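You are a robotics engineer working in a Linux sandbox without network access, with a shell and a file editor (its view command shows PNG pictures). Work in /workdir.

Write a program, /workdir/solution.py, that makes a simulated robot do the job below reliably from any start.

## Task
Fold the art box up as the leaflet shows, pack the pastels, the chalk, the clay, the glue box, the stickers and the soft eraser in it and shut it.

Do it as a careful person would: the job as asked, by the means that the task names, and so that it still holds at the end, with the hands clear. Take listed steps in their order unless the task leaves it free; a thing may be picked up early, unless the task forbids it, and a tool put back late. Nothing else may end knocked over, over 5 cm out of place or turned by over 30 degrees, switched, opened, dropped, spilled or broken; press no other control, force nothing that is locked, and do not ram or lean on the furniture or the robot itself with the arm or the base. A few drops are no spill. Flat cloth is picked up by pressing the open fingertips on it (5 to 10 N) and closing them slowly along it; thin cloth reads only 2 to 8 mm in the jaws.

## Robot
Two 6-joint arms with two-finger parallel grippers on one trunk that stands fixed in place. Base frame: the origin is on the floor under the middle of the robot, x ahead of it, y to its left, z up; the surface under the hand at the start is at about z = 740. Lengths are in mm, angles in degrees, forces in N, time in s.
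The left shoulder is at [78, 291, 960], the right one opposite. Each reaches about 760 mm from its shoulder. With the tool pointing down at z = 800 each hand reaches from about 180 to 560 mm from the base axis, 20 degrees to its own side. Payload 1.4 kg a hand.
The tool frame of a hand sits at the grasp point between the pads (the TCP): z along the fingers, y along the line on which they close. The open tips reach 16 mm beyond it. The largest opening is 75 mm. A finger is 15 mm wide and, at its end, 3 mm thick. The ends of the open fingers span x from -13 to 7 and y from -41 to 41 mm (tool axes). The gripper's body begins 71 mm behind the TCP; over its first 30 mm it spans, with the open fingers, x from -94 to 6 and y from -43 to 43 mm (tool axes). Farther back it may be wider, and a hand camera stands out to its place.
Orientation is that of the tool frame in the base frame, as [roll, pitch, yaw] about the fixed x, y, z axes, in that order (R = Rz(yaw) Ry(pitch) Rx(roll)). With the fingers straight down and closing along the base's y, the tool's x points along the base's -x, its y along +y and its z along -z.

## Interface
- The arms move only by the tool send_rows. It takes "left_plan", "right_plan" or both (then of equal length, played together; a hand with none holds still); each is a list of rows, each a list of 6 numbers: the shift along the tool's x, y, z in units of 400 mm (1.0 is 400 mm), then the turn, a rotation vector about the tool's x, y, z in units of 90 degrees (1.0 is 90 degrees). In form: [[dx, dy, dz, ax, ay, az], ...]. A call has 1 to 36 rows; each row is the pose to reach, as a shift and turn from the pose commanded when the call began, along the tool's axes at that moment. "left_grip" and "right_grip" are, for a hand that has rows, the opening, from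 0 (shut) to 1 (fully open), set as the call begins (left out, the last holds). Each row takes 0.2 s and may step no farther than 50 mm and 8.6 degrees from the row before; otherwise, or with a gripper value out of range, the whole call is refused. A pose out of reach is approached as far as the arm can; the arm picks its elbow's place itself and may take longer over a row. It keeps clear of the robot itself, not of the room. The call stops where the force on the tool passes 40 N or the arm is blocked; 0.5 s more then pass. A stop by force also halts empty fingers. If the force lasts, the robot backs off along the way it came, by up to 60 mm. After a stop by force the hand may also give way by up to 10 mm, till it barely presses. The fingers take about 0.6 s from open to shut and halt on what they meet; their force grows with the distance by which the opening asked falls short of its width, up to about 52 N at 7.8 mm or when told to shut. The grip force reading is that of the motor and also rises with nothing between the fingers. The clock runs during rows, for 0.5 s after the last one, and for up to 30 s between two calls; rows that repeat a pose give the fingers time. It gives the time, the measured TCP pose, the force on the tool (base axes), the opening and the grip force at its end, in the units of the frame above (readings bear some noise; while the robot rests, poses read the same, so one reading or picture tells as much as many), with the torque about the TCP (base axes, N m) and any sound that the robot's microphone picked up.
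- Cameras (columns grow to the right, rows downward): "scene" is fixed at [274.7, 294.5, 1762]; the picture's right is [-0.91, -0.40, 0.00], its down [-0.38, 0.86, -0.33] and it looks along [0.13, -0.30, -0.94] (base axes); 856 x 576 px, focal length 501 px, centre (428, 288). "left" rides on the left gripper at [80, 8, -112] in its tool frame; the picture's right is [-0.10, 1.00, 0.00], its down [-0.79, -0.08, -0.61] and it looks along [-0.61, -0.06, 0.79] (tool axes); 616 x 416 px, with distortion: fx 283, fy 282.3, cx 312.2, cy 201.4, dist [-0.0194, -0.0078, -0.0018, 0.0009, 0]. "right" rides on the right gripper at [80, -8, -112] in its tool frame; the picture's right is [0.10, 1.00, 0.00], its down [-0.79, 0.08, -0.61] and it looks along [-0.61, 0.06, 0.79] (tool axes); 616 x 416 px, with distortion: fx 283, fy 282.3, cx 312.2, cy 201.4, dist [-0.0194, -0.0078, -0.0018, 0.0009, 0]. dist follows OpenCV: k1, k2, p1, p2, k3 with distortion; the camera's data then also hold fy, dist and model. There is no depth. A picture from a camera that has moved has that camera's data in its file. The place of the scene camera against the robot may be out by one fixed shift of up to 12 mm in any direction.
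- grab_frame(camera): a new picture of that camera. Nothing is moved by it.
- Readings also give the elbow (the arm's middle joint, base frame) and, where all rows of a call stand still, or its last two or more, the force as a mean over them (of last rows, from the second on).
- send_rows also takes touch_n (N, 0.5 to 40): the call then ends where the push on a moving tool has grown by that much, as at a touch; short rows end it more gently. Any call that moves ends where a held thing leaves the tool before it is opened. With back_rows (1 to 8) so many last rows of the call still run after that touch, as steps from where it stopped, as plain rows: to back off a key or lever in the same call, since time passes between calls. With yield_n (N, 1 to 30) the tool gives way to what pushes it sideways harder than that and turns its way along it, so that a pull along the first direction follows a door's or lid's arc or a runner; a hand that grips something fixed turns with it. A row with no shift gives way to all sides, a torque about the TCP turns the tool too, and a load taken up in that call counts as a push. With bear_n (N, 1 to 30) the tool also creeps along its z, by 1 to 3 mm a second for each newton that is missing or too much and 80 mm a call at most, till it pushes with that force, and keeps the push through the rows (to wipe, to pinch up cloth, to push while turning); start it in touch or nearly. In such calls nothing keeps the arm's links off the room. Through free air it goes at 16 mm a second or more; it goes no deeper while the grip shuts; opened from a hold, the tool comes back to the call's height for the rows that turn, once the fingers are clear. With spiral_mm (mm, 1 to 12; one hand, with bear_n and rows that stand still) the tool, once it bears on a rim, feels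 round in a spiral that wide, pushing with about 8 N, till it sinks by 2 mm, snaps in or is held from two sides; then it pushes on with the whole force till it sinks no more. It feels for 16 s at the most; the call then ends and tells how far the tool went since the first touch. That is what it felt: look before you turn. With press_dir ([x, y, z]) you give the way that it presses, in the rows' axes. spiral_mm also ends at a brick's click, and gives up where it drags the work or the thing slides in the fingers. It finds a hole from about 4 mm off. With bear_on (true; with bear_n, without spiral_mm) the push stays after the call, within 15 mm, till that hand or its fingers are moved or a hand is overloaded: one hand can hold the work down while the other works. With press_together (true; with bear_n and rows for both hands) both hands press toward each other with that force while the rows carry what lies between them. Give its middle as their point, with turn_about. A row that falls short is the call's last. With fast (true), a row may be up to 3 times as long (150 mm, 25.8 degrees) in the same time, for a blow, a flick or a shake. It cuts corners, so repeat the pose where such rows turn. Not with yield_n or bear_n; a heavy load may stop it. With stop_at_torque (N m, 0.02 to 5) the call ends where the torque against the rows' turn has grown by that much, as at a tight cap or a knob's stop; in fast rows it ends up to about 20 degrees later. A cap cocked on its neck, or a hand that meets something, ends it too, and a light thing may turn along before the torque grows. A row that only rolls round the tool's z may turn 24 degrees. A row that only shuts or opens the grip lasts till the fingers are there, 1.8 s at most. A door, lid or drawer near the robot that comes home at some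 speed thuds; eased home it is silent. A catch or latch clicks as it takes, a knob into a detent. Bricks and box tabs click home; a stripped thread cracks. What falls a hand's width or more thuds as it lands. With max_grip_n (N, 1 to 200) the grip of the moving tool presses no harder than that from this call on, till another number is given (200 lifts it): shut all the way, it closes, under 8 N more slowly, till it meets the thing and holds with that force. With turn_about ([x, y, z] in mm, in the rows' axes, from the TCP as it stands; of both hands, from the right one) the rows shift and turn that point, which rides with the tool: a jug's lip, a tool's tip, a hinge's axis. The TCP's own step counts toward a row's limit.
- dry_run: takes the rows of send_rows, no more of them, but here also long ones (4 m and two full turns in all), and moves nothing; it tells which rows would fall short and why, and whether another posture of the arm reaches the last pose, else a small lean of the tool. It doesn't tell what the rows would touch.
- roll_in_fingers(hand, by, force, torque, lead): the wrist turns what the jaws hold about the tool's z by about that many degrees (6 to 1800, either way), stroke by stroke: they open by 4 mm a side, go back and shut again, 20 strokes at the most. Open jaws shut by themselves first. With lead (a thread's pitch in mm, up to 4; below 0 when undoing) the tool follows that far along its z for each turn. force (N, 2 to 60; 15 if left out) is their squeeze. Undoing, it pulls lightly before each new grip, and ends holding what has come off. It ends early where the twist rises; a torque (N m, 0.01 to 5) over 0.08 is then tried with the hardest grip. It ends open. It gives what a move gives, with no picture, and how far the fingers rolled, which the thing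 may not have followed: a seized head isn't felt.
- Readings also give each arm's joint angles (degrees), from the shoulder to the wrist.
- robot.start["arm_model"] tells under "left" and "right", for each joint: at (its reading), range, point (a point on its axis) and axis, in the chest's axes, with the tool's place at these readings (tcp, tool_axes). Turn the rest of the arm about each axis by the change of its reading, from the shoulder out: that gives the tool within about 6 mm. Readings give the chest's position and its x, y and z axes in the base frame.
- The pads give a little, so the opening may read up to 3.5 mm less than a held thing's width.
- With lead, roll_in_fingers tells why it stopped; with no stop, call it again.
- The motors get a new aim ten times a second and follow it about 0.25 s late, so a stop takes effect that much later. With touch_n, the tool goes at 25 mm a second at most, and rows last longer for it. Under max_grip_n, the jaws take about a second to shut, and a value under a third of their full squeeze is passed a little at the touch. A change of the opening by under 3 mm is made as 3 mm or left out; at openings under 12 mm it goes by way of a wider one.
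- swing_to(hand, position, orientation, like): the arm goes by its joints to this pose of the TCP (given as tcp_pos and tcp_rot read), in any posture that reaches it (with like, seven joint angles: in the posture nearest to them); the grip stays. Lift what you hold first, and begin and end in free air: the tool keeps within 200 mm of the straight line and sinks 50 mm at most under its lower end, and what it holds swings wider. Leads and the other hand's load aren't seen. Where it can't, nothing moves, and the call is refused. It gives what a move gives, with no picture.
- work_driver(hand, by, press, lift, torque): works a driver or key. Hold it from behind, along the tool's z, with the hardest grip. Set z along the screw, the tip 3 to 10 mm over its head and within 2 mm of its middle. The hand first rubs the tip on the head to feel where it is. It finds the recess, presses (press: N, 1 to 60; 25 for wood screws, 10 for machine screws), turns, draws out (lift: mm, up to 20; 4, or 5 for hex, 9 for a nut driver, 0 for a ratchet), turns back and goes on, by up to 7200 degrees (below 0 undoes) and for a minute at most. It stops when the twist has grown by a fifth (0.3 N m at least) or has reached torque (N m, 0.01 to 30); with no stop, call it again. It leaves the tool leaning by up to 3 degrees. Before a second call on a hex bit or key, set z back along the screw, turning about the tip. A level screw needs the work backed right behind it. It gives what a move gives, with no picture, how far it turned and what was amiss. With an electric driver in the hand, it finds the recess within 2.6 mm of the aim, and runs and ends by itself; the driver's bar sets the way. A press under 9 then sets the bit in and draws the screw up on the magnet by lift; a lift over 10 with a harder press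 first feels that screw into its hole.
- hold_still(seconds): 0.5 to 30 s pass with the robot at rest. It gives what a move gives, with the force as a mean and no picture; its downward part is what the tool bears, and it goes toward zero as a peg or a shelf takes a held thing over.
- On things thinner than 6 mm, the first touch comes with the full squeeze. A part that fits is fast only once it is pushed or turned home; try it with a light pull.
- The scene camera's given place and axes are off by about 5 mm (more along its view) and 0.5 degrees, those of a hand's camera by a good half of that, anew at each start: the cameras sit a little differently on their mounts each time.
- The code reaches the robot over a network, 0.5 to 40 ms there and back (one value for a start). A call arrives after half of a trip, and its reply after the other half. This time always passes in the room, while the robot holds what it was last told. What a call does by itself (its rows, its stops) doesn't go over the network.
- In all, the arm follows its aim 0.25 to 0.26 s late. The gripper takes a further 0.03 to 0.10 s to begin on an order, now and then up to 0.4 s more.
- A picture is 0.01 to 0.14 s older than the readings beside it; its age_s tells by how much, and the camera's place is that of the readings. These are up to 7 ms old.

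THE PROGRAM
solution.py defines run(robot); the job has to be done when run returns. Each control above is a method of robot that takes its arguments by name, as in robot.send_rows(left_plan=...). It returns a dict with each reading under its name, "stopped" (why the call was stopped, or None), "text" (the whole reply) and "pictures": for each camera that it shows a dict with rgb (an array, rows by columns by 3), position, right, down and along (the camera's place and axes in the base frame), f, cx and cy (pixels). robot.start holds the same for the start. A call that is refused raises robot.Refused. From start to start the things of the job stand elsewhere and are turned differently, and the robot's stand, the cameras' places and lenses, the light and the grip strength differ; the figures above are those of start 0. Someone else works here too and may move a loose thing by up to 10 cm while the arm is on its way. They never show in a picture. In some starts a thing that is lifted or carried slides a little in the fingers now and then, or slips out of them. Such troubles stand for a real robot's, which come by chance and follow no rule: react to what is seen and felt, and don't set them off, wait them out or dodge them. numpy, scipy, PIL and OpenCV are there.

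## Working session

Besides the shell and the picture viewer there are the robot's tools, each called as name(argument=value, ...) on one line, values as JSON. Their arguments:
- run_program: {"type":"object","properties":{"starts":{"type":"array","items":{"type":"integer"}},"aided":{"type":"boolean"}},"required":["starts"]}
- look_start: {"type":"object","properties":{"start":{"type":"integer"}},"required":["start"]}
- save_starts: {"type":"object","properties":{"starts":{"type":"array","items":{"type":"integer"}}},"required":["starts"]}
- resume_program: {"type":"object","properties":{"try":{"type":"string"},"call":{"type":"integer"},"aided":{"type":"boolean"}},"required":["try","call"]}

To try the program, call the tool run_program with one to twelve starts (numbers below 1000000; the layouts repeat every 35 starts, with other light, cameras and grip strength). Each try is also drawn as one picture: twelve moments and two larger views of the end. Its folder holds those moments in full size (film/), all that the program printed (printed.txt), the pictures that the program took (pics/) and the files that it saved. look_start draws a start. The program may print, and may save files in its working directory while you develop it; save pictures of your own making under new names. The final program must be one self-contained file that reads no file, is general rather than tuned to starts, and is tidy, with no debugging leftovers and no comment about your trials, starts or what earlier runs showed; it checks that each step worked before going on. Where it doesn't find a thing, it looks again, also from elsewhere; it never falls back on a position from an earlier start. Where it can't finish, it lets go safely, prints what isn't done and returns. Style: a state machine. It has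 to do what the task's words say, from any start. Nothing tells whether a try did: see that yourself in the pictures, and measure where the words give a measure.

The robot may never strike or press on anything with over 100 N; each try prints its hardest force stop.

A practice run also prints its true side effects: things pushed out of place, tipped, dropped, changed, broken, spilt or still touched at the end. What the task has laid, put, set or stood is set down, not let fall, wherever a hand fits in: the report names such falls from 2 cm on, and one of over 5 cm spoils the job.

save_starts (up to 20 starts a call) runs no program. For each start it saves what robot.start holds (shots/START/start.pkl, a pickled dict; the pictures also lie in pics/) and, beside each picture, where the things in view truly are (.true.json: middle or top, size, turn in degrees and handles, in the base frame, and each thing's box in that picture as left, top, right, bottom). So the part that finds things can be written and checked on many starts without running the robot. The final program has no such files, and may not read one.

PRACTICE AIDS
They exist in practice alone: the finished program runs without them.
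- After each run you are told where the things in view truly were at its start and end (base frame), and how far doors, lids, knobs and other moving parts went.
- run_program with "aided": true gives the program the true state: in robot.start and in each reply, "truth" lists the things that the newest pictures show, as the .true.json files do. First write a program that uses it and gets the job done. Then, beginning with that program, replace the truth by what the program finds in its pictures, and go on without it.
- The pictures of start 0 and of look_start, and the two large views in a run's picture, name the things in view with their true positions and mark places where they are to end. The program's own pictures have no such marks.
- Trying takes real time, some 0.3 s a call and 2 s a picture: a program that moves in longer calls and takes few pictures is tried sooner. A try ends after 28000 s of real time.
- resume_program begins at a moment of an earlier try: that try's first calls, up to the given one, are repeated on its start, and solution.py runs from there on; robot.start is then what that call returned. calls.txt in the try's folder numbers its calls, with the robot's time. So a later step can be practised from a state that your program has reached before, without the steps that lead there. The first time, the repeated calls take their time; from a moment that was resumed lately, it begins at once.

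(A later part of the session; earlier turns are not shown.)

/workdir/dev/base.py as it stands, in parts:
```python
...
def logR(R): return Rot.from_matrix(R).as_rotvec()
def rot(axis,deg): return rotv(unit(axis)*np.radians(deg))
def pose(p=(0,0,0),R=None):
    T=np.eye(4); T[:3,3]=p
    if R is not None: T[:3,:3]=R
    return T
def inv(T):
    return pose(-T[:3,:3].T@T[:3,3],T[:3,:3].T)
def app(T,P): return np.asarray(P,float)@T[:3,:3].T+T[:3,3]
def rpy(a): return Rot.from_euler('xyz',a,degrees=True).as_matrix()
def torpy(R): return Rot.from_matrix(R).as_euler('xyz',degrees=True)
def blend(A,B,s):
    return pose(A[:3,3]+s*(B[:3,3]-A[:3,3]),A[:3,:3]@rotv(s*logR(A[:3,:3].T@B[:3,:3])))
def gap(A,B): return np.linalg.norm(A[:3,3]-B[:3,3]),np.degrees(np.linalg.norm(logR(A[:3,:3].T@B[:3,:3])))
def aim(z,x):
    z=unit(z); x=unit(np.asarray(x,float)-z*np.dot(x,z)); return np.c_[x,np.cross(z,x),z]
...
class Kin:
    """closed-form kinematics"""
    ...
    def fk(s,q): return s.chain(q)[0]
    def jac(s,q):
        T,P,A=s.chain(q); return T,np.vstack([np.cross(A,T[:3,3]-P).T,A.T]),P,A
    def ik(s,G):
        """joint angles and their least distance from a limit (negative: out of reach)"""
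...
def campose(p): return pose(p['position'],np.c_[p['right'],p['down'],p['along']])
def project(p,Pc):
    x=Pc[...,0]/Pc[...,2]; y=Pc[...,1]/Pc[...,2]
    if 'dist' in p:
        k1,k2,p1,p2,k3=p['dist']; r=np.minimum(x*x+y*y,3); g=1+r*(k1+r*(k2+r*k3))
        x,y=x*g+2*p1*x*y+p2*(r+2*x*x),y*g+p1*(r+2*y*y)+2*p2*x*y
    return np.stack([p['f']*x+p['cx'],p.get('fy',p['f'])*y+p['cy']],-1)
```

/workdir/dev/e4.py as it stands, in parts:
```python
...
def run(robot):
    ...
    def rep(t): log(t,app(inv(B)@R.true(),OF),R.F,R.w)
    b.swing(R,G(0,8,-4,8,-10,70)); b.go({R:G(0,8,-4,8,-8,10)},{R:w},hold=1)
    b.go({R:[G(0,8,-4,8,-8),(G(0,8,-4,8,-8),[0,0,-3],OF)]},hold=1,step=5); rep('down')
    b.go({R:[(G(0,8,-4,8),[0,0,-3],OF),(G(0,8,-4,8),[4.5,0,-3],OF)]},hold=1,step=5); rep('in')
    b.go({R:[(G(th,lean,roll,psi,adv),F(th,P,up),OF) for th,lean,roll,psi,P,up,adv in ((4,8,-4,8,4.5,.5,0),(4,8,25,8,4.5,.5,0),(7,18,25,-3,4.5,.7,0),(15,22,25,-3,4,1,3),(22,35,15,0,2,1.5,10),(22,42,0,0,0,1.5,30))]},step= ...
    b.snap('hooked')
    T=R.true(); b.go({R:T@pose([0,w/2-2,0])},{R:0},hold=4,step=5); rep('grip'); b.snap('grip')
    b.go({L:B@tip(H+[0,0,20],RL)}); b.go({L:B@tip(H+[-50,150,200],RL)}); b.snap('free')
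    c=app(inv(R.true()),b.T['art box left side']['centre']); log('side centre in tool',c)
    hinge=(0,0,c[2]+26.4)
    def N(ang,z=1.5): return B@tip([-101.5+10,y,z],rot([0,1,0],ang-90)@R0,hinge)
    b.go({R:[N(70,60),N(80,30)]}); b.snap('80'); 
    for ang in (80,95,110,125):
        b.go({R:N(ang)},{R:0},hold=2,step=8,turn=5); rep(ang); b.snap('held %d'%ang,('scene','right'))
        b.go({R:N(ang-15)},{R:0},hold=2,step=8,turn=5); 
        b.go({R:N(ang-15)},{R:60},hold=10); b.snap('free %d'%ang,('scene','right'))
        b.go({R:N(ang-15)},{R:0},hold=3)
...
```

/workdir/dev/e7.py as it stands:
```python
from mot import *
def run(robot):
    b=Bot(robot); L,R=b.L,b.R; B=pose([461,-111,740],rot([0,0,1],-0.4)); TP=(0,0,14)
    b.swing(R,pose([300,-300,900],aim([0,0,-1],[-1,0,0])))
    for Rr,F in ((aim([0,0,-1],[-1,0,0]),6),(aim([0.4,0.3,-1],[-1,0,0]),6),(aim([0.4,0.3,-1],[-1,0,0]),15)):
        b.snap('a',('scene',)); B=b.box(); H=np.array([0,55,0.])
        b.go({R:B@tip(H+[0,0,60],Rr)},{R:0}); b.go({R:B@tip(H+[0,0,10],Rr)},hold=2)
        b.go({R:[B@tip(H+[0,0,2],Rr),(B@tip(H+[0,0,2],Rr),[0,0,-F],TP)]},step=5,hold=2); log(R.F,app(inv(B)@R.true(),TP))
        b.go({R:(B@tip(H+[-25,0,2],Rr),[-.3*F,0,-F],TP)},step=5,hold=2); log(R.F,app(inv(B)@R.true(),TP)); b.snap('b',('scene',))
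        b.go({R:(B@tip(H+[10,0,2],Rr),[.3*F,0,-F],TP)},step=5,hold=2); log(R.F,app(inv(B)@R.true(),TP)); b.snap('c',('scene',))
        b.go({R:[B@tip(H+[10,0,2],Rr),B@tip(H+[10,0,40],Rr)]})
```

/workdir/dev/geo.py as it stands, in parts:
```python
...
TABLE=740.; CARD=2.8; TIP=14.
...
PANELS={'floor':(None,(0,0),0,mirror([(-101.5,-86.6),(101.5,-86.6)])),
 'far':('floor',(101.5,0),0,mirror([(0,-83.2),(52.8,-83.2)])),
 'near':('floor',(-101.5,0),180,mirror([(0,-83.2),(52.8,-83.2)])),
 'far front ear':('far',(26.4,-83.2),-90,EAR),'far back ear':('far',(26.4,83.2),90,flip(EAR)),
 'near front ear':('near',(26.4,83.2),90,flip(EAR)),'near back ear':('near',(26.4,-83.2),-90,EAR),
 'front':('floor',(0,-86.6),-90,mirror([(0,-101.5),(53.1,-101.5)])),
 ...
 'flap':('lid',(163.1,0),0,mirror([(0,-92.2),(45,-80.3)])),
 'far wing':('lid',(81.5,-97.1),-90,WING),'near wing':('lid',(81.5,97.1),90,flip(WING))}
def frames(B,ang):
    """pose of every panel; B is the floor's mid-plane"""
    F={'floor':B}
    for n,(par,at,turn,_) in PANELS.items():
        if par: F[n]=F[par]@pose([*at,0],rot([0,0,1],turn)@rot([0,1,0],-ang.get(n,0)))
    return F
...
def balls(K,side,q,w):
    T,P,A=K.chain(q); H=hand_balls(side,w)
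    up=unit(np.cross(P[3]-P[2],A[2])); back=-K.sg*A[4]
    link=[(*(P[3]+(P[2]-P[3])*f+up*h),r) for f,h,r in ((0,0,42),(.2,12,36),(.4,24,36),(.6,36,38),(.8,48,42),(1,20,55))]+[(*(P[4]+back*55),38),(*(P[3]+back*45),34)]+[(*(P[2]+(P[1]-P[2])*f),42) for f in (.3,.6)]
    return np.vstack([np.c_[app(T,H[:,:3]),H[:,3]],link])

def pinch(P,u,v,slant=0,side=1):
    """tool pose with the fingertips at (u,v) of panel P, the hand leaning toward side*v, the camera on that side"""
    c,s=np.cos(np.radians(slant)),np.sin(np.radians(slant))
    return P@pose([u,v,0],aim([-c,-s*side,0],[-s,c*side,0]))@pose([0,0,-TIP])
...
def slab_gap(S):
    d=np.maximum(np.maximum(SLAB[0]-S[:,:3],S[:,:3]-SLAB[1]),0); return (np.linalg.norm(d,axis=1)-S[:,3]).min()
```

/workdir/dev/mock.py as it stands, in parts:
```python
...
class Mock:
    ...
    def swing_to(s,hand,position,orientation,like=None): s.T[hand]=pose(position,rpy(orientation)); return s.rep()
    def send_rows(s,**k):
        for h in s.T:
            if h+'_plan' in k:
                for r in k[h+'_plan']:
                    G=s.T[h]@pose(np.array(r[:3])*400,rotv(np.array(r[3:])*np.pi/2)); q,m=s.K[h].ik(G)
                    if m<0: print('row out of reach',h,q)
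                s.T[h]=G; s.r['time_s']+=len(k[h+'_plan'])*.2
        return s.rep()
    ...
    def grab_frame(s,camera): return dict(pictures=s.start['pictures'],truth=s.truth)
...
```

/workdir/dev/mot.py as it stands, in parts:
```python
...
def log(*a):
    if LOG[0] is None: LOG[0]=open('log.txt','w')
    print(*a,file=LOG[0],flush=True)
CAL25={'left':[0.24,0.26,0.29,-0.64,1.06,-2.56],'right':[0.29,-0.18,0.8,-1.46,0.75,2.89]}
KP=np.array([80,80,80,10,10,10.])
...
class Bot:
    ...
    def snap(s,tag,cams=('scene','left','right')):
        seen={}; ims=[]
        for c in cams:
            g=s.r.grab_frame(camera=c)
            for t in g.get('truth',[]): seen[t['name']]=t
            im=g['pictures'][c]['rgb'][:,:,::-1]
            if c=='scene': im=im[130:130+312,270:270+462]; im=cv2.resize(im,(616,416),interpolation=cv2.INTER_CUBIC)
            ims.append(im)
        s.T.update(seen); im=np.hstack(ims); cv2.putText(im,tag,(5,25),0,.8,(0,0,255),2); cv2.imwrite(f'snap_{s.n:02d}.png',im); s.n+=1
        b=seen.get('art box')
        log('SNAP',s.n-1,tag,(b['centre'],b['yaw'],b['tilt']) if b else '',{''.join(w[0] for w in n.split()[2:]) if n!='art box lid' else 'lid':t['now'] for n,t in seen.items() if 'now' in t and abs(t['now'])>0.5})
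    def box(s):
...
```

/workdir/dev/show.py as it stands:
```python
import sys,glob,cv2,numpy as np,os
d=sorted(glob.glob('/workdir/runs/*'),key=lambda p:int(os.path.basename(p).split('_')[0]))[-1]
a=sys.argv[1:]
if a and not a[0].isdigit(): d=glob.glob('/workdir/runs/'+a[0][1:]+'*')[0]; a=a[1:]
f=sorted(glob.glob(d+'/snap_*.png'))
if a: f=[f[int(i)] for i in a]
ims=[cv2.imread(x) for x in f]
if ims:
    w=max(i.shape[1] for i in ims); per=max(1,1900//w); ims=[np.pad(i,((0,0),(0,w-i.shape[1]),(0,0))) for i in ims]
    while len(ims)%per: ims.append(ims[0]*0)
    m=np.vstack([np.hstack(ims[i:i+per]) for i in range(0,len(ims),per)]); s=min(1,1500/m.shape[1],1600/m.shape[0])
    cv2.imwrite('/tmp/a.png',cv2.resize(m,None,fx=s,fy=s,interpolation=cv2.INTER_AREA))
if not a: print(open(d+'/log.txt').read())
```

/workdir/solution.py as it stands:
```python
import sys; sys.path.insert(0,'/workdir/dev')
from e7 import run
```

```bash
cd /workdir/dev; cat > core.py <<'E'
from geo import *
from mot import log, CAL25, KP
DOWN=np.array([0,0,-1.]); TP=np.array([0,0,TIP])
Rx=lambda a:rot([1,0,0],a); Ry=lambda a:rot([0,1,0],a); Rz=lambda a:rot([0,0,1],a)
sin=lambda a:math.sin(math.radians(a)); cos=lambda a:math.cos(math.radians(a))
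def tip(p,R,off=TP): return pose(np.asarray(p,float)-R@np.asarray(off,float),R)
def up(G,h): return pose([0,0,h])@G
class Unreachable(Exception): pass
class Arm:
    def __init__(s,st,side):
        s.side=side; s.K=Kin(st,side); s.dq=np.array(CAL25[side]); s.read(st); s.cmd=s.meas.copy(); s.goal=s.true()
    def read(s,r):
        n=s.side; s.q=np.array(r[n+'_joint angles'])[J]; s.meas=pose(r[n+'_tcp_pos'],rpy(r[n+'_tcp_rot']))
        s.F=np.array(r.get(n+'_mean force',r[n+'_wrist_force'])); s.w=r[n+'_grip_width']; s.M=np.array(r[n+'_wrist_torque'])
    def true(s): return s.K.fk(s.q+s.dq)@inv(s.K.fk(s.q))@s.meas
    def tocmd(s,G):
        F=None
        if isinstance(G,tuple): G,F,at=G
        q,e=s.K.ik(G)
        if e<0: log('UNREACHABLE',s.side,round(e,1),q); raise Unreachable(f'{s.side} {e:.1f} {q}')
        if F is None: return s.K.fk(q-s.dq)
        T,Jm,P,A=s.K.jac(q); tau=np.cross(A,(app(T,at)-P)/1000)@np.asarray(F,float)
        return s.K.fk(q-s.dq+np.degrees(tau/KP))
class Bot:
    def __init__(s,robot):
        s.r=robot; s.A={n:Arm(robot.start,n) for n in ('left','right')}; s.L=s.A['left']; s.R=s.A['right']; s.t=0
    def upd(s,r):
        for a in s.A.values(): a.read(r)
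        s.t=r['time_s']
        extra=[l for l in r['text'].split('\n') if l and not l.startswith(('left','right','chest','time_s'))]
        if extra: log('   >>',extra)
        return r
    def swing(s,a,G):
        C=a.tocmd(G); s.upd(s.r.swing_to(hand=a.side,position=list(C[:3,3]),orientation=list(torpy(C[:3,:3])))); a.cmd=C; a.goal=G
    def go(s,paths,grip={},step=25,turn=8,hold=0,**kw):
        paths={a:(p if isinstance(p,list) else [p]) for a,p in paths.items()}
        for a,p in paths.items(): a.goal=p[-1][0] if isinstance(p[-1],tuple) else p[-1]
        paths={a:[a.tocmd(G) for G in p] or [a.cmd] for a,p in paths.items()}
        return s.play(paths,grip,step,turn,hold,**kw)
    def grip(s,a,w,hold=3,**kw): return s.play({a:[a.cmd]},{a:w},hold=hold,**kw)
    def play(s,paths,grip={},step=25,turn=8,hold=0,**kw):
        rows={a:[] for a in paths}; prev={a:a.cmd for a in paths}
        for k in range(max(len(p) for p in paths.values())):
            tg={a:p[min(k,len(p)-1)] for a,p in paths.items()}
            n=max(max(1,int(np.ceil(max(np.array(gap(prev[a],tg[a]))/[step,turn])))) for a in paths)
            for a in paths: rows[a]+=[blend(prev[a],tg[a],(i+1)/n) for i in range(n)]
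            prev=tg
        for a in paths: rows[a]+=[rows[a][-1]]*hold
        N=len(next(iter(rows.values())))
        for i in range(0,N,36):
            args=dict(kw)
            for a in paths:
                D=[inv(a.cmd)@C for C in rows[a][i:i+36]]
                args[a.side+'_plan']=[[*map(float,d[:3,3]/400),*map(float,logR(d[:3,:3])/(np.pi/2))] for d in D]
                if a in grip: args[a.side+'_grip']=float(np.clip(grip[a]/75,0,1))
            r=s.upd(s.r.send_rows(**args))
            for a in paths:
                if r['stopped']:
                    cand=[a.cmd]+rows[a][i:i+36]; cand=[blend(u,v,f) for u,v in zip(cand,cand[1:]) for f in np.linspace(0,1,11)]
                    a.cmd=min(cand,key=lambda C:np.dot(gap(C,a.meas),[1,2]))
                else: a.cmd=rows[a][i:i+36][-1]
            if r['stopped']: return r
        return r
E
cat > harness.py <<'E'
"""development only: truth-based look, checkpoints, snapshots"""
import glob,os,json,traceback
from core import *
NAME={'art box':'floor','art box left side':'near','art box right side':'far','art box left front ear':'near front ear','art box right front ear':'far front ear',
'art box left back ear':'near back ear','art box right back ear':'far back ear','art box front wall':'front','art box wall top':'top','art box inner wall':'inner','art box back wall':'back',
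'art box lid':'lid','art box lid flap':'flap','art box left lid wing':'near wing','art box right lid wing':'far wing'}
SHORT={n:''.join(w[0] for w in n.split()) if ' ' in n else n for n in PANELS}
class Count:
    def __init__(s,r,n): s.r=r; s.n=n; s.last=n; s.start=r.start; s.Refused=r.Refused
    def __getattr__(s,k):
        f=getattr(s.r,k)
        def g(**a):
            o=f(**a); s.n+=1
            if k!='grab_frame': s.last=s.n
            return o
        return g
def floor_from(T,prev):
    b=T.get('art box')
    if not b: return prev
    B=pose([*b['centre'][:2],741.4],Rz(b['yaw'])); P=[((0,0),b['centre'][:2])]
    if b['tilt']>2: return B
    for n,t in T.items():
        k=NAME.get(n)
        if k in('near','far','front','back'): P.append((PANELS[k][1],t['pivot'][:2]))
        if k=='lid' and 'art box back wall' in T: P.append(((0,86.6+53.1*cos(T['art box back wall']['now'])),t['pivot'][:2]))
        if k=='flap' and 'art box back wall' in T and 'art box lid' in T:
            a=T['art box back wall']['now']; P.append(((0,86.6+53.1*cos(a)+163.1*cos(a+T['art box lid']['now'])),t['pivot'][:2]))
    if len(P)<3: return B
    a=np.array([complex(*p[0]) for p in P]); c=np.array([complex(*p[1]) for p in P]); z=np.sum((c-c.mean())*np.conj(a-a.mean())); z/=abs(z); o=c.mean()-z*a.mean()
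    return pose([o.real,o.imag,741.4],Rz(np.degrees(np.angle(z))))
class Dev:
    def snap(s,tag,cams=('scene','left','right')):
        seen={}; ims=[]; pics={}
        for c in cams:
            g=s.r.grab_frame(camera=c); pics[c]=g['pictures'][c]
            for t in g.get('truth',[]): seen[t['name']]=t
        s.T.update(seen); s.Bt=floor_from(seen,s.Bt); s.angt.update({NAME[n]:t['now'] for n,t in seen.items() if 'now' in t and n in NAME})
        for c,p in pics.items():
            im=p['rgb'][:,:,::-1]
            if c=='scene':
                u,v=project(p,app(inv(campose(p))@s.Bt,[0,50,30])); im=cv2.warpAffine(im,np.array([[1.7,0,308-1.7*u],[0,1.7,208-1.7*v]]),(616,416),flags=cv2.INTER_CUBIC)
            ims.append(im)
        im=np.hstack(ims); cv2.putText(im,tag,(5,25),0,.8,(0,0,255),2); cv2.imwrite(f'snap_{s.n:02d}.png',im)
        pickle.dump(dict(pics=pics,truth=seen,B=s.Bt,ang=dict(s.angt),tag=tag,arms={n:(a.q,a.meas,a.w) for n,a in s.A.items()}),open(f'snap_{s.n:02d}.pkl','wb')); s.n+=1
        b=seen.get('art box',{})
        log('SNAP',s.n-1,tag,'B',s.Bt[:2,3],round(torpy(s.Bt[:3,:3])[2],1),'tilt',b.get('tilt'),' '.join(f"{SHORT[NAME[n]]}={t['now']:.0f}" for n,t in seen.items() if 'now' in t and n in NAME and abs(t['now'])>1.5))
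    def look(s,tag='',cams=('scene',)):
        s.snap(tag,cams); s.B=s.Bt.copy(); s.ang=dict(s.angt)
    def rep(s,tag,a,off=TP):
        T=a.true(); log(f'  {tag}: {a.side[0]} tip',app(inv(s.B)@T,off),'err',s.B[:3,:3].T@(app(T,off)-app(a.goal,off)),np.degrees(s.B[:3,:3].T@logR(T[:3,:3]@a.goal[:3,:3].T)),'F',s.B[:3,:3].T@a.F,'w',a.w)
def launch(cls,robot,stop=None):
    t=robot.start.get('time_s',0); ck=None
    if t>0:
        best=min(glob.glob('/workdir/runs/*/ck_*.pkl'),key=lambda f:(round(abs(float(f.split('_')[-1][:-4])-t),1),-os.path.getmtime(f)))
        ck=pickle.load(open(best,'rb')); log('resume',best,t)
    if ck is None:
        j=cls(Count(robot,0)); j.T={t['name']:t for t in robot.start.get('truth',[])}; j.angt={}; j.Bt=floor_from(j.T,None); j.B=j.Bt.copy(); j.ang={}; state=j.first
    else:
        j=cls.__new__(cls); j.__dict__.update(ck['d']); j.r=Count(robot,ck['n']); state=ck['state']
    j.n=0
    try:
        while state and state!=stop:
            nxt=getattr(j,state)(); state=nxt
            if not getattr(robot,'mock',0): pickle.dump(dict(d={k:v for k,v in j.__dict__.items() if k!='r'},n=j.r.last,state=state),open(f'ck_{state}_{j.t:.2f}.pkl','wb'))
            log(f'== {state} at call {j.r.last}, {j.t:.0f} s')
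    except Exception:
        log(''.join(traceback.format_exc().splitlines(True)[3:]))
        if getattr(robot,'mock',0): raise
E
cat > coll.py <<'E'
from core import *
OUT={n:np.array(v[3],float) for n,v in PANELS.items()}
def panel_gap(S,P,n):
    Q=app(inv(P),S[:,:3]); A=OUT[n]; D=np.roll(A,-1,0)-A; d=Q[:,None,:2]-A
    cr=D[:,0]*d[...,1]-D[:,1]*d[...,0]; inside=(cr>=0).all(1)|(cr<=0).all(1)
    t=np.clip((d*D).sum(2)/(D*D).sum(1),0,1); e=np.linalg.norm(d-t[...,None]*D,axis=2).min(1)
    return np.hypot(np.where(inside,0,e),Q[:,2])-S[:,3]-CARD/2
def ball_gap(S,T): return (np.linalg.norm(S[:,None,:3]-T[None,:,:3],axis=2)-S[:,3:]-T[:,3]).min()
KIN={s:Kin(None,s) for s in('left','right')}
def check(side,G,w,B,ang,skip=()):
    q,e=KIN[side].ik(G); S=balls(KIN[side],side,q,w); F=frames(B,ang)
    g={n:panel_gap(S,P,n).min() for n,P in F.items() if n not in skip}; n=min(g,key=g.get)
    return round(e),round(slab_gap(S)),round((S[:,2]-S[:,3]).min()-TABLE),n,round(g[n]),S
E
cat > t11.py <<'E'
from coll import *
B=pose([461,-111,741.4])
for z in ([0.4,-0.7,-1],[0.2,-0.7,-1],[0,-0.7,-1],[0.2,-1,-1]):
  for H in ([138,60,1.4],[138,20,1.4]):
    G=B@tip(H,aim(z,[0,1,0])); o=[]
    for th in (22,35,45,55,65):
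        Bt=B@pose([101.5,0,0],Ry(th))@pose([-101.5,0,0]); c=check('left',G,0,Bt,{'far':th,'near':10,'back':th/4},skip=('far','far back ear','far wing'))
        r=check('right',pinch(frames(Bt,{'near':10})['near'],24,20,30,1),3,Bt,{'far':th,'near':10},skip=('near',))
        o.append((th,c[3],c[4],r[0],round(ball_gap(c[5],r[5]))))
    print(z,H,c[:3],o)
E
python3 t11.py
```

```text
[0.4, -0.7, -1] [138, 60, 1.4] (10, 60, 0) [(22, 'floor', 23, 3, 167), (35, 'floor', 23, 20, 145), (45, 'back', 12, 38, 132), (55, 'back', 0, 48, 121), (65, 'near wing', -21, 41, 103)]
[0.4, -0.7, -1] [138, 20, 1.4] (-1, 39, 0) [(22, 'floor', 23, 3, 155), (35, 'floor', 23, 20, 132), (45, 'floor', 16, 38, 114), (55, 'floor', 4, 48, 90), (65, 'near back ear', -24, 41, 72)]
[0.2, -0.7, -1] [138, 60, 1.4] (-7, 33, 0) [(22, 'floor', 18, 3, 182), (35, 'floor', 18, 20, 157), (45, 'lid', 15, 38, 141), (55, 'lid', 5, 48, 127), (65, 'near wing', -15, 41, 117)]
[0.2, -0.7, -1] [138, 20, 1.4] (-17, 32, 0) [(22, 'floor', 4, 3, 157), (35, 'floor', 4, 20, 132), (45, 'floor', 4, 38, 115), (55, 'lid', -1, 48, 103), (65, 'floor', -15, 41, 90)]
[0, -0.7, -1] [138, 60, 1.4] (-27, 35, -1) [(22, 'floor', -4, 3, 180), (35, 'back', -6, 20, 156), (45, 'lid', -8, 38, 140), (55, 'lid', -20, 48, 127), (65, 'near wing', -18, 41, 120)]
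[0, -0.7, -1] [138, 20, 1.4] (-36, 34, -2) [(22, 'floor', -5, 3, 156), (35, 'floor', -6, 20, 130), (45, 'lid', -12, 38, 114), (55, 'lid', -15, 48, 102), (65, 'floor', -21, 41, 98)]
[0.2, -1, -1] [138, 60, 1.4] (1, 47, 0) [(22, 'lid', 24, 3, 196), (35, 'lid', 15, 20, 173), (45, 'lid', 8, 38, 156), (55, 'lid', 2, 48, 142), (65, 'near wing', -30, 41, 131)]
[0.2, -1, -1] [138, 20, 1.4] (-7, 29, 0) [(22, 'floor', 18, 3, 175), (35, 'lid', 13, 20, 150), (45, 'lid', 8, 38, 133), (55, 'near wing', -7, 48, 118), (65, 'near wing', -24, 41, 108)]
```

```bash
cd /workdir/dev; cat > job.py <<'E'
from harness import *
def about(p,R): return pose(p,R)@pose(-np.asarray(p,float))
class Job(Dev,Bot):
    first='hook_near'
    def P(s,n,**ang): return frames(s.B,{**s.ang,**{k.replace('_',' '):v for k,v in ang.items()}})[n]
    def press(s,a,p,R,force,w=0):
        G=s.B@tip(p,R); s.swing(a,up(G,70)); s.go({a:up(G,8)},{a:w},hold=1)
        s.go({a:[G,(G,[0,0,-force],TP)]},step=5,hold=1); s.rep('press',a)
    def leave(s,a,h=80,w=None): s.go({a:[up(a.true(),5),up(a.true(),h)]},{} if w is None else {a:w})
    def hook(s,a,E,reach,w=40):
        """E: frame on the table under the middle of the edge, x into the card"""
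        OF=(-7.3,w/2,14); R0=aim(DOWN,[0,-1,0])
        def G(th,lean,roll,psi,adv=0,z=0):
            r=reach-adv; return E@tip([reach-r*cos(th),0,r*sin(th)+z],Rz(-psi)@Ry(-lean)@Rx(roll)@R0,OF)
        F=lambda th,P,u:E[:3,:3]@[P*cos(th)+u*sin(th),0,-P*sin(th)+u*cos(th)]
        s.swing(a,G(0,8,-4,8,-10,70)); s.go({a:G(0,8,-4,8,-8,10)},{a:w},hold=1)
        s.go({a:[G(0,8,-4,8,-8),(G(0,8,-4,8,-8),F(0,0,-3),OF)]},hold=1,step=5); s.rep('down',a,OF)
        s.go({a:[(G(0,8,-4,8),F(0,0,-3),OF),(G(0,8,-4,8),F(0,4.5,-3),OF)]},hold=1,step=5); s.rep('in',a,OF)
        s.go({a:[(G(th,lean,roll,psi,adv),F(th,P,u),OF) for th,lean,roll,psi,P,u,adv in ((4,8,-4,8,4.5,.5,0),(4,8,25,8,4.5,.5,0),(7,18,25,-3,4.5,.7,0),(15,22,25,-3,4,1,3),(22,35,28,0,2,1.5,10),(25,42,28,0,0,1.5,28))]},step=8,turn=5); s.rep('hooked',a,OF)
    def hook_near(s):
        L,R=s.L,s.R; s.look('start')
        s.swing(R,pose([300,-300,900],aim(DOWN,[-1,0,0])))
        s.press(L,[138,60,1.4],aim([0.4,-0.7,-1],[0,1,0]),16)
        s.hook(R,s.B@pose([-154.3,-15,-1.4]),255.8); s.snap('hooked')
        s.go({R:R.true()@pose([0,18,0])},{R:0},hold=4,step=5); s.rep('grip',R); s.snap('grip')
        return 'crease_far'
    def crease_far(s):
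        L,R=s.L,s.R; G0=R.true()
        s.go({R:[s.B@about([101.5,0,0],Ry(d))@inv(s.B)@G0 for d in (7,14,21,28)]},hold=1); s.rep('creased',R); s.snap('creased')
        s.go({R:[s.B@about([101.5,0,0],Ry(d))@inv(s.B)@G0 for d in (21,14,7)]})
        s.leave(L,30); s.go({L:pose([-60,120,130])@L.true()}); s.snap('free')
        return 'fold_near'
    def fold_near(s):
        L,R=s.L,s.R; W=pose([400,-65,741.4],Rz(-15))
        def N(a,B,h=0): return up(pinch(frames(B,{'near':a})['near'],24,15,28,1),h)
        s.go({R:N(75,s.B,45)}); s.go({R:[N(90,W,30),N(90,W,-2)]},hold=1); s.snap('carried')
        s.go({R:[N(a,W,-3) for a in (100,110,120,130,138,145)]},hold=2,turn=6); s.rep('bent',R); s.snap('bent')
        s.go({R:[N(a,W,-1) for a in (130,115,100,90,84)]},hold=1); s.grip(R,30,4); s.go({R:R.goal@pose([0,0,-50])}); s.look('near up',('scene','right'))
        return 'fold_far'
E
cat > mk.py <<'E'
"""mk.py [stop] [from]: offline reach check, then write the dev stub"""
import sys,os,glob,pickle,traceback
stop=sys.argv[1] if len(sys.argv)>1 and sys.argv[1]!='-' else None
open('/workdir/solution.py','w').write(f"import sys; sys.path.insert(0,'/workdir/dev')\nfrom job import *\ndef run(robot): launch(Job,robot,{stop!r})\n")
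from job import *
from mock import Mock
m=Mock(25); m.mock=1; os.makedirs('/tmp/mock',exist_ok=True); os.chdir('/tmp/mock')
Job.snap=lambda s,*a,**k:None
def look(s,*a,**k): pass
Job.look=look
if len(sys.argv)>2:
    f=max(glob.glob(f'/workdir/runs/{sys.argv[3] if len(sys.argv)>3 else ""}*/ck_{sys.argv[2]}_*.pkl'),key=os.path.getmtime); ck=pickle.load(open(f,'rb')); os.utime(f)
    print('resume',f.split('/')[3],'call',ck['n']); m.start=dict(m.start); m.start['time_s']=ck['d']['t']; m.T={n:a.cmd.copy() for n,a in ck['d']['A'].items()}
try: launch(Job,m,stop); print('mock ok', round(m.r['time_s']),'s')
except Exception: print(open('log.txt').read()[-700:])
E
python3 mk.py fold_far
```

```text
mock ok 31 s
```

run_program(starts=[25], aided=true)

```text
start 25: the program ran to its end; ended at 48 s after 41 calls; force stops 0; side effects: none; picture: runs/021_start25/film.png
truly, at the start (base frame, mm): art box middle [461.0, -111.0, 741.0], turned 0.0 degrees; pastels middle [312.0, 308.0, 748.0], turned 93.0 degrees; art box inside top [461.0, -110.0, 743.0], turned 0.0 degrees; chalk middle [594.0, 296.0, 750.0], turned -97.0 degrees; clay middle [423.0, 337.0, 749.0], turned -167.0 degrees; glue box middle [413.0, -396.0, 750.0], turned 1.0 degrees; stickers middle [310.0, -307.0, 750.0], turned -9.0 degrees; soft eraser middle [554.0, -418.0, 748.0], turned -25.0 degrees; art box left front ear middle [332.0, -223.0, 741.0], turned to -0.0 degrees (shut 90.0, open 0.0); art box left side middle [333.0, -110.0, 741.0], turned to 0.0 degrees (shut 90.0, open 0.0); art box front wall middle [460.0, -225.0, 741.0], turned to -0.0 degrees (shut 90.0, open 0.0); art box wall top middle [460.0, -255.0, 741.0], turned to -0.0 degrees (shut 90.0, open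 0.0); art box inner wall middle [460.0, -284.0, 741.0], turned to -0.0 degrees (shut 90.0, open 0.0); art box left back ear middle [334.0, 2.0, 741.0], turned to 0.0 degrees (shut 90.0, open 0.0); art box back wall middle [462.0, 2.0, 741.0], turned to -0.0 degrees (shut 90.0, open 0.0); art box right front ear middle [588.0, -225.0, 741.0], turned to -0.0 degrees (shut 90.0, open 0.0)
truly, at the end (base frame, mm): art box middle [398.0, -66.0, 742.0], turned -16.0 degrees; pastels middle [312.0, 308.0, 748.0], turned 93.0 degrees; art box inside top [399.0, -65.0, 743.0], turned -16.0 degrees; chalk middle [594.0, 296.0, 750.0], turned -97.0 degrees; clay middle [423.0, 337.0, 749.0], turned -167.0 degrees; glue box middle [413.0, -396.0, 750.0], turned 1.0 degrees; soft eraser middle [554.0, -418.0, 748.0], turned -25.0 degrees; art box left side middle [293.0, -37.0, 767.0], turned to 73.6 degrees (shut 90.0, open 0.0); art box left front ear middle [262.0, -145.0, 767.0], turned to -0.8 degrees (shut 90.0, open 0.0); art box front wall middle [367.0, -175.0, 742.0], turned to 0.3 degrees (shut 90.0, open 0.0); art box left back ear middle [323.0, 72.0, 767.0], turned to -0.8 degrees (shut 90.0, open 0.0); art box wall top middle [359.0, -204.0, 742.0], turned to -0.0 degrees (shut 90.0, open 0.0); art box right lid wing middle [572.0, 118.0, 742.0], turned to 1.4 degrees (shut 90.0, open 0.0); art box right back ear middle [551.0, 7.0, 747.0], turned to 0.3 degrees (shut 90.0, open 0.0); art box inner wall middle [351.0, -232.0, 742.0], turned to -0.0 degrees (shut 90.0, open 0.0); art box lid middle [458.0, 147.0, 741.0], turned to 0.2 degrees (shut 90.0, open 0.0)
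truly, parts that move: art box left front ear turns from 90 (shut) to 0 (open) degrees: -0 at the start, -8.8 to -0 on the way, -0.8 at the end; art box left side turns from 90 (shut) to 0 (open) degrees: 0 at the start, 0 to 141.3 on the way, 73.6 at the end; art box front wall turns from 90 (shut) to 0 (open) degrees: -0 at the start, -0 to 1 on the way, 0.3 at the end; art box wall top turns from 90 (shut) to 0 (open) degrees: -0 at the start, -0 to -0 on the way, -0 at the end; art box inner wall turns from 90 (shut) to 0 (open) degrees: -0 at the start, -0 to -0 on the way, -0 at the end; art box left back ear turns from 90 (shut) to 0 (open) degrees: 0 at the start, -8.8 to 0 on the way, -0.8 at the end; art box back wall turns from 90 (shut) to 0 (open) degrees: -0 at the start, -1 to 7.5 on the way, -0.2 at the end; art box right front ear turns from 90 (shut) to 0 (open) degrees: -0 at the start, -0 to -0 on the way, 0 at the end
```

```bash
cd /workdir/dev; python3 show.py
```

```text
SNAP 0 start B [ 461.1 -111.5] -0.5 tilt 0 
  press: l tip [134.7  63.4  -1.5] err [-3.3  3.4 -2.9] [0.8 0.7 0.1] F [ 0.2  0.4 17.3] w 0.0
  down: r tip [-163.5  -13.2   -1.2] err [-1.2  1.8  0.2] [0.3 0.1 0.1] F [-0.1 -0.4  2.7] w 40.0
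  in: r tip [-152.   -13.8   -0.9] err [2.3 1.2 0.5] [ 0.3 -0.4 -0.1] F [-4.  -0.6  2.7] w 40.3
  hooked: r tip [-117.4  -15.5   87.4] err [-12.5  -0.5  -7.5] [-0.4  2.7  0.5] F [-3.3 -1.9  0.9] w 40.3
SNAP 1 hooked B [ 471. -115.] 1.0 tilt 22 near=5 far=19 back=5 fw=2
  grip: r tip [-101.1  -18.6   98.4] err [12.6  3.3 12.3] [ 0.3 -3.5  0.4] F [ 4.3  1.  -1.4] w 2.1
SNAP 2 grip B [ 472. -115.] 1.0 tilt 23 near=24 far=21 back=6 fw=3
== crease_far at call 14, 27 s
  creased: r tip [-40.4 -18.6 181. ] err [-9.2  0.  -1. ] [-0.8  0.9  0.3] F [-2.8  1.5  2. ] w 1.9
SNAP 3 creased B [ 496. -115.] 1.0 tilt 45 near=31 far=29 back=8 fw=3
SNAP 4 free B [ 479. -115.] 1.0 tilt 27 near=27 back=2 fw=3
== fold_near at call 24, 36 s
SNAP 5 carried B [410.1 -66. ] -14.8 tilt 1 near=87
  bent: r tip [-140.5   52.9   19.9] err [4.  1.  9.1] [-0.2 -1.1  0.2] F [-2.8 -1.1  4.5] w 2.2
SNAP 6 bent B [401.7 -65.4] -15.7 tilt 1 near=141 nfe=-9 nbe=-9
SNAP 7 near up B [398.2 -66.4] -15.7 tilt 0 near=74
== fold_far at call 39, 48 s
```

View /tmp/a.png

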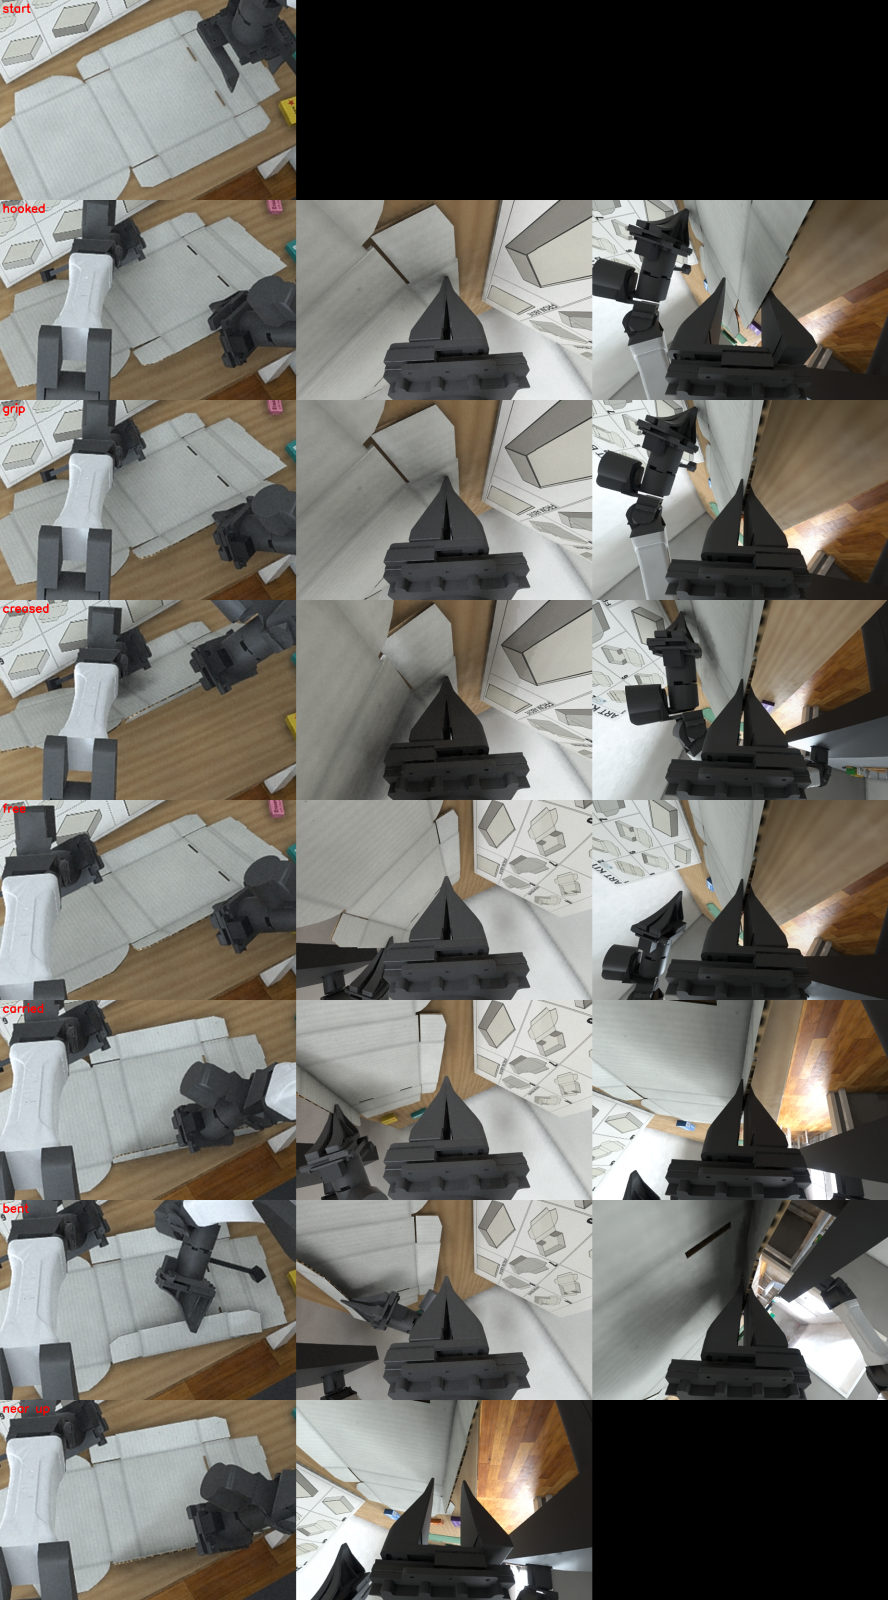

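```bash
cd /workdir/dev; python3 - <<'E'
s=open('job.py').read()
s=s.replace("s.press(L,[138,60,1.4],aim([0.4,-0.7,-1],[0,1,0]),16)","s.press(L,[126,65,1.4],aim([0.33,-0.7,-1],[0,1,0]),18)")
s=s.replace("for d in (7,14,21,28)]","for d in (7,14,21,29)]").replace("for d in (21,14,7)]","for d in (21,14,9)]")
s=s.replace("for a in (130,115,100,90,84)]","for a in (130,115,100,88,79)]")
s+='''    def hold_floor(s,force=22):
        s.press(s.L,[0,72,1.4],aim([0,-0.45,-1],[0,1,0]),force,60)
    def fold_far(s):
        L,R=s.L,s.R; s.hold_floor(); w=40; a0=s.ang.get('far',25); a0=max(a0,22)
        def G(a,t,d,out=0):
            Rt=pinch(s.P('far',far=t),0,0,28,-1)[:3,:3]; off=(-3,w/2*np.sign(Rt[:,1]@s.B[:3,0]),TIP-d); E=s.P('far',far=a)
            return tip(app(E,[52.8,-30,0])+out*s.B[:3,0],Rt,off),E[:3,:3],off
        def push(a,t,d,P,N):
            g,E,off=G(a,t,d); return g,E@[-P,0,N],off
        s.swing(R,up(G(a0,90,16,10)[0],70)); s.go({R:G(a0,90,16,10)[0]},{R:w},hold=1); s.snap('behind',('left','right'))
        s.go({R:[G(a0,90,16)[0],push(a0,90,16,4,0),push(a0+10,90,17,4,2),push(50,90,20,2,4),push(70,90,26,0,4),push(85,92,32,0,3)]},step=8); s.rep('pulled',R); s.snap('pulled',('left','right'))
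        N=lambda a,h=0:up(pinch(s.P('far',far=a),24,-22,28,-1),h)
        s.go({R:N(90)},{R:0},hold=3,step=6); s.rep('grip',R)
        s.go({R:[N(a,-2) for a in (100,110,120,130,140,150)]},hold=2,turn=6); s.rep('bent',R); s.snap('bent')
        s.go({R:[N(a) for a in (135,120,105,92)]},hold=1); s.grip(R,30,4); s.go({R:R.goal@pose([0,0,-50])}); s.look('far up',('scene','left','right'))
        return 'front_ears'
    def front_ears(s): pass
'''
open('job.py','w').write(s)
E
python3 mk.py front_ears
```

```text
 -75.7]
  File "/workdir/dev/job.py", line 49, in fold_far
    s.swing(R,up(G(a0,90,16,10)[0],70)); s.go({R:G(a0,90,16,10)[0]},{R:w},hold=1); s.snap('behind',('left','right'))
    ~~~~~~~^^^^^^^^^^^^^^^^^^^^^^^^^^^^
  File "/workdir/dev/core.py", line 34, in swing
    C=a.tocmd(G); s.upd(s.r.swing_to(hand=a.side,position=list(C[:3,3]),orientation=list(torpy(C[:3,:3])))); a.cmd=C; a.goal=G
  File "/workdir/dev/core.py", line 20, in tocmd
    if e<0: log('UNREACHABLE',s.side,round(e,1),q); raise Unreachable(f'{s.side} {e:.1f} {q}')
                                                    ^^^^^^^^^^^^^^^^^^^^^^^^^^^^^^^^^^^^^^^^^^
core.Unreachable: right -11.6 [ 12.2  78.   13.8  81.6  62.7 -75.7]
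```

```bash
cd /workdir/dev; sed -i "s/s.go({R:\[N(90,W,30),N(90,W,-2)\]},hold=1); s.snap('carried')/s.go({R:[N(90,W,30),N(90,W,-2)]},hold=1); s.B=W; s.snap('carried')/" job.py; python3 mk.py front_ears; cat > t12.py <<'E'
from coll import *
for W in ((400,-65,-15),(380,-65,-15),(400,-65,-30),(400,-100,-22),(420,-65,-15)):
  B=pose([W[0],W[1],741.4],Rz(W[2])); print(W)
  for t in (70,80,90):
    o=[]
    for sl in (20,28,40,50):
        Rt=pinch(frames(B,{'far':t})['far'],0,0,sl,-1)[:3,:3]; off=(-3,20*np.sign(Rt[:,1]@B[:3,0]),0)
        G=tip(app(B,[160,-30,25]),Rt,off); o.append([round(KIN['right'].ik(up(G,h))[1]) for h in (0,50)])
    print('  ',t,o)
E
python3 t12.py
```

```text
mock ok 49 s
(400, -65, -15)
   70 [[-8, -12], [0, -3], [14, 11], [25, 23]]
   80 [[10, 6], [19, 15], [32, 29], [40, 40]]
   90 [[28, 24], [37, 33], [50, 46], [44, 44]]
(380, -65, -15)
   70 [[1, -6], [10, 7], [24, 21], [35, 33]]
   80 [[20, 16], [29, 25], [42, 38], [40, 40]]
   90 [[38, 34], [47, 43], [53, 53], [44, 44]]
(400, -65, -30)
   70 [[15, 12], [27, 23], [45, 42], [39, 39]]
   80 [[31, 27], [43, 39], [52, 52], [44, 44]]
   90 [[47, 43], [59, 55], [59, 59], [51, 51]]
(400, -100, -22)
   70 [[4, 1], [13, 10], [27, 24], [36, 36]]
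   80 [[23, 18], [32, 28], [45, 42], [40, 40]]
   90 [[41, 36], [50, 46], [54, 54], [44, 44]]
(420, -65, -15)
   70 [[-18, -21], [-10, -13], [4, 1], [15, 13]]
   80 [[0, -3], [9, 6], [22, 19], [32, 30]]
   90 [[19, 15], [28, 24], [40, 37], [44, 44]]
```

```bash
cd /workdir/dev; python3 - <<'E'
s=open('job.py').read()
s=s.replace("G(a0,90,16,10)","G(a0,80,16,10)").replace("[G(a0,90,16)[0],push(a0,90,16,4,0),push(a0+10,90,17,4,2),push(50,90,20,2,4),push(70,90,26,0,4)","[G(a0,80,16)[0],push(a0,80,16,4,0),push(a0+10,80,17,4,2),push(50,80,20,2,4),push(70,85,26,0,4)")
s=s.replace("    def front_ears(s): pass\n",'''    def sweep_ear(s,a,side,ear,Rt):
        def G(e,r=44,lift=0,n=-11):
            E=s.P(ear,**{side:s.ang.get(side,80),ear:e}); p=app(E,[r,0,n]); p[2]=TABLE+27+lift
            return tip(p,Rt)
        s.swing(a,G(0,42,70,-26)); s.go({a:G(0,42,0,-26)},{a:0},hold=1)
        s.go({a:[G(e) for e in range(0,181,15)]+[G(185)]},hold=1,step=12); s.rep('swept',a); s.snap('swept',('left','right'))
        s.go({a:[G(e) for e in range(165,74,-15)]+[G(70,n=-16)]},step=10); s.go({a:G(70,lift=60,n=-16)})
    def front_ears(s):
        for side in ('far','near'):
            s.sweep_ear(s.R,side,side+' front ear',s.B[:3,:3]@aim([0,0.2,-1],[-1,0,0])); s.look(side+' ear',('scene','left','right'))
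        return 'raise_front'
''')
open('job.py','w').write(s)
E
python3 mk.py raise_front
```

```text
mock ok 64 s
```

run_program(starts=[25], aided=true)

```text
start 25: the program ran to its end; ended at 95 s after 82 calls; force stops 0; side effects: art box is still touched; picture: runs/022_start25/film.png
truly, at the start (base frame, mm): art box middle [461.0, -111.0, 741.0], turned 0.0 degrees; pastels middle [312.0, 308.0, 748.0], turned 93.0 degrees; art box inside top [461.0, -110.0, 743.0], turned 0.0 degrees; chalk middle [594.0, 296.0, 750.0], turned -97.0 degrees; clay middle [423.0, 337.0, 749.0], turned -167.0 degrees; glue box middle [413.0, -396.0, 750.0], turned 1.0 degrees; stickers middle [310.0, -307.0, 750.0], turned -9.0 degrees; soft eraser middle [554.0, -418.0, 748.0], turned -25.0 degrees; art box left front ear middle [332.0, -223.0, 741.0], turned to -0.0 degrees (shut 90.0, open 0.0); art box left side middle [333.0, -110.0, 741.0], turned to 0.0 degrees (shut 90.0, open 0.0); art box front wall middle [460.0, -225.0, 741.0], turned to -0.0 degrees (shut 90.0, open 0.0); art box wall top middle [460.0, -255.0, 741.0], turned to -0.0 degrees (shut 90.0, open 0.0); art box inner wall middle [460.0, -284.0, 741.0], turned to -0.0 degrees (shut 90.0, open 0.0); art box left back ear middle [334.0, 2.0, 741.0], turned to 0.0 degrees (shut 90.0, open 0.0); art box back wall middle [462.0, 2.0, 741.0], turned to -0.0 degrees (shut 90.0, open 0.0); art box right front ear middle [588.0, -225.0, 741.0], turned to -0.0 degrees (shut 90.0, open 0.0)
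truly, at the end (base frame, mm): art box middle [399.0, -64.0, 741.0], turned -15.0 degrees; pastels middle [312.0, 308.0, 748.0], turned 93.0 degrees; art box inside top [399.0, -62.0, 743.0], turned -15.0 degrees; chalk middle [594.0, 296.0, 750.0], turned -97.0 degrees; clay middle [423.0, 337.0, 749.0], turned -167.0 degrees; glue box middle [413.0, -396.0, 750.0], turned 1.0 degrees; stickers middle [310.0, -307.0, 750.0], turned -9.0 degrees; soft eraser middle [554.0, -418.0, 748.0], turned -25.0 degrees; art box back wall middle [429.0, 46.0, 741.0], turned to 0.0 degrees (shut 90.0, open 0.0); art box left front ear middle [266.0, -144.0, 768.0], turned to 4.2 degrees (shut 90.0, open 0.0); art box left back ear middle [324.0, 74.0, 767.0], turned to -1.0 degrees (shut 90.0, open 0.0); art box front wall middle [368.0, -173.0, 742.0], turned to 0.0 degrees (shut 90.0, open 0.0); art box wall top middle [360.0, -202.0, 742.0], turned to 0.5 degrees (shut 90.0, open 0.0); art box right back ear middle [551.0, 11.0, 750.0], turned to 0.7 degrees (shut 90.0, open 0.0); art box left side middle [294.0, -35.0, 767.0], turned to 74.7 degrees (shut 90.0, open 0.0); art box inner wall middle [353.0, -230.0, 742.0], turned to 0.3 degrees (shut 90.0, open 0.0)
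truly, parts that move: art box left front ear turns from 90 (shut) to 0 (open) degrees: -0 at the start, -8 to 4.2 on the way, 4.2 at the end; art box left side turns from 90 (shut) to 0 (open) degrees: 0 at the start, 0 to 140.7 on the way, 74.7 at the end; art box front wall turns from 90 (shut) to 0 (open) degrees: -0 at the start, -0 to 0.9 on the way, 0 at the end; art box wall top turns from 90 (shut) to 0 (open) degrees: -0 at the start, -0 to 0.9 on the way, 0.5 at the end; art box inner wall turns from 90 (shut) to 0 (open) degrees: -0 at the start, -0 to 0.3 on the way, 0.3 at the end; art box left back ear turns from 90 (shut) to 0 (open) degrees: 0 at the start, -8 to 0 on the way, -1 at the end; art box back wall turns from 90 (shut) to 0 (open) degrees: -0 at the start, -0.7 to 14.7 on the way, 0 at the end; art box right front ear turns from 90 (shut) to 0 (open) degrees: -0 at the start, -0 to 0.7 on the way, 0.7 at the end
```

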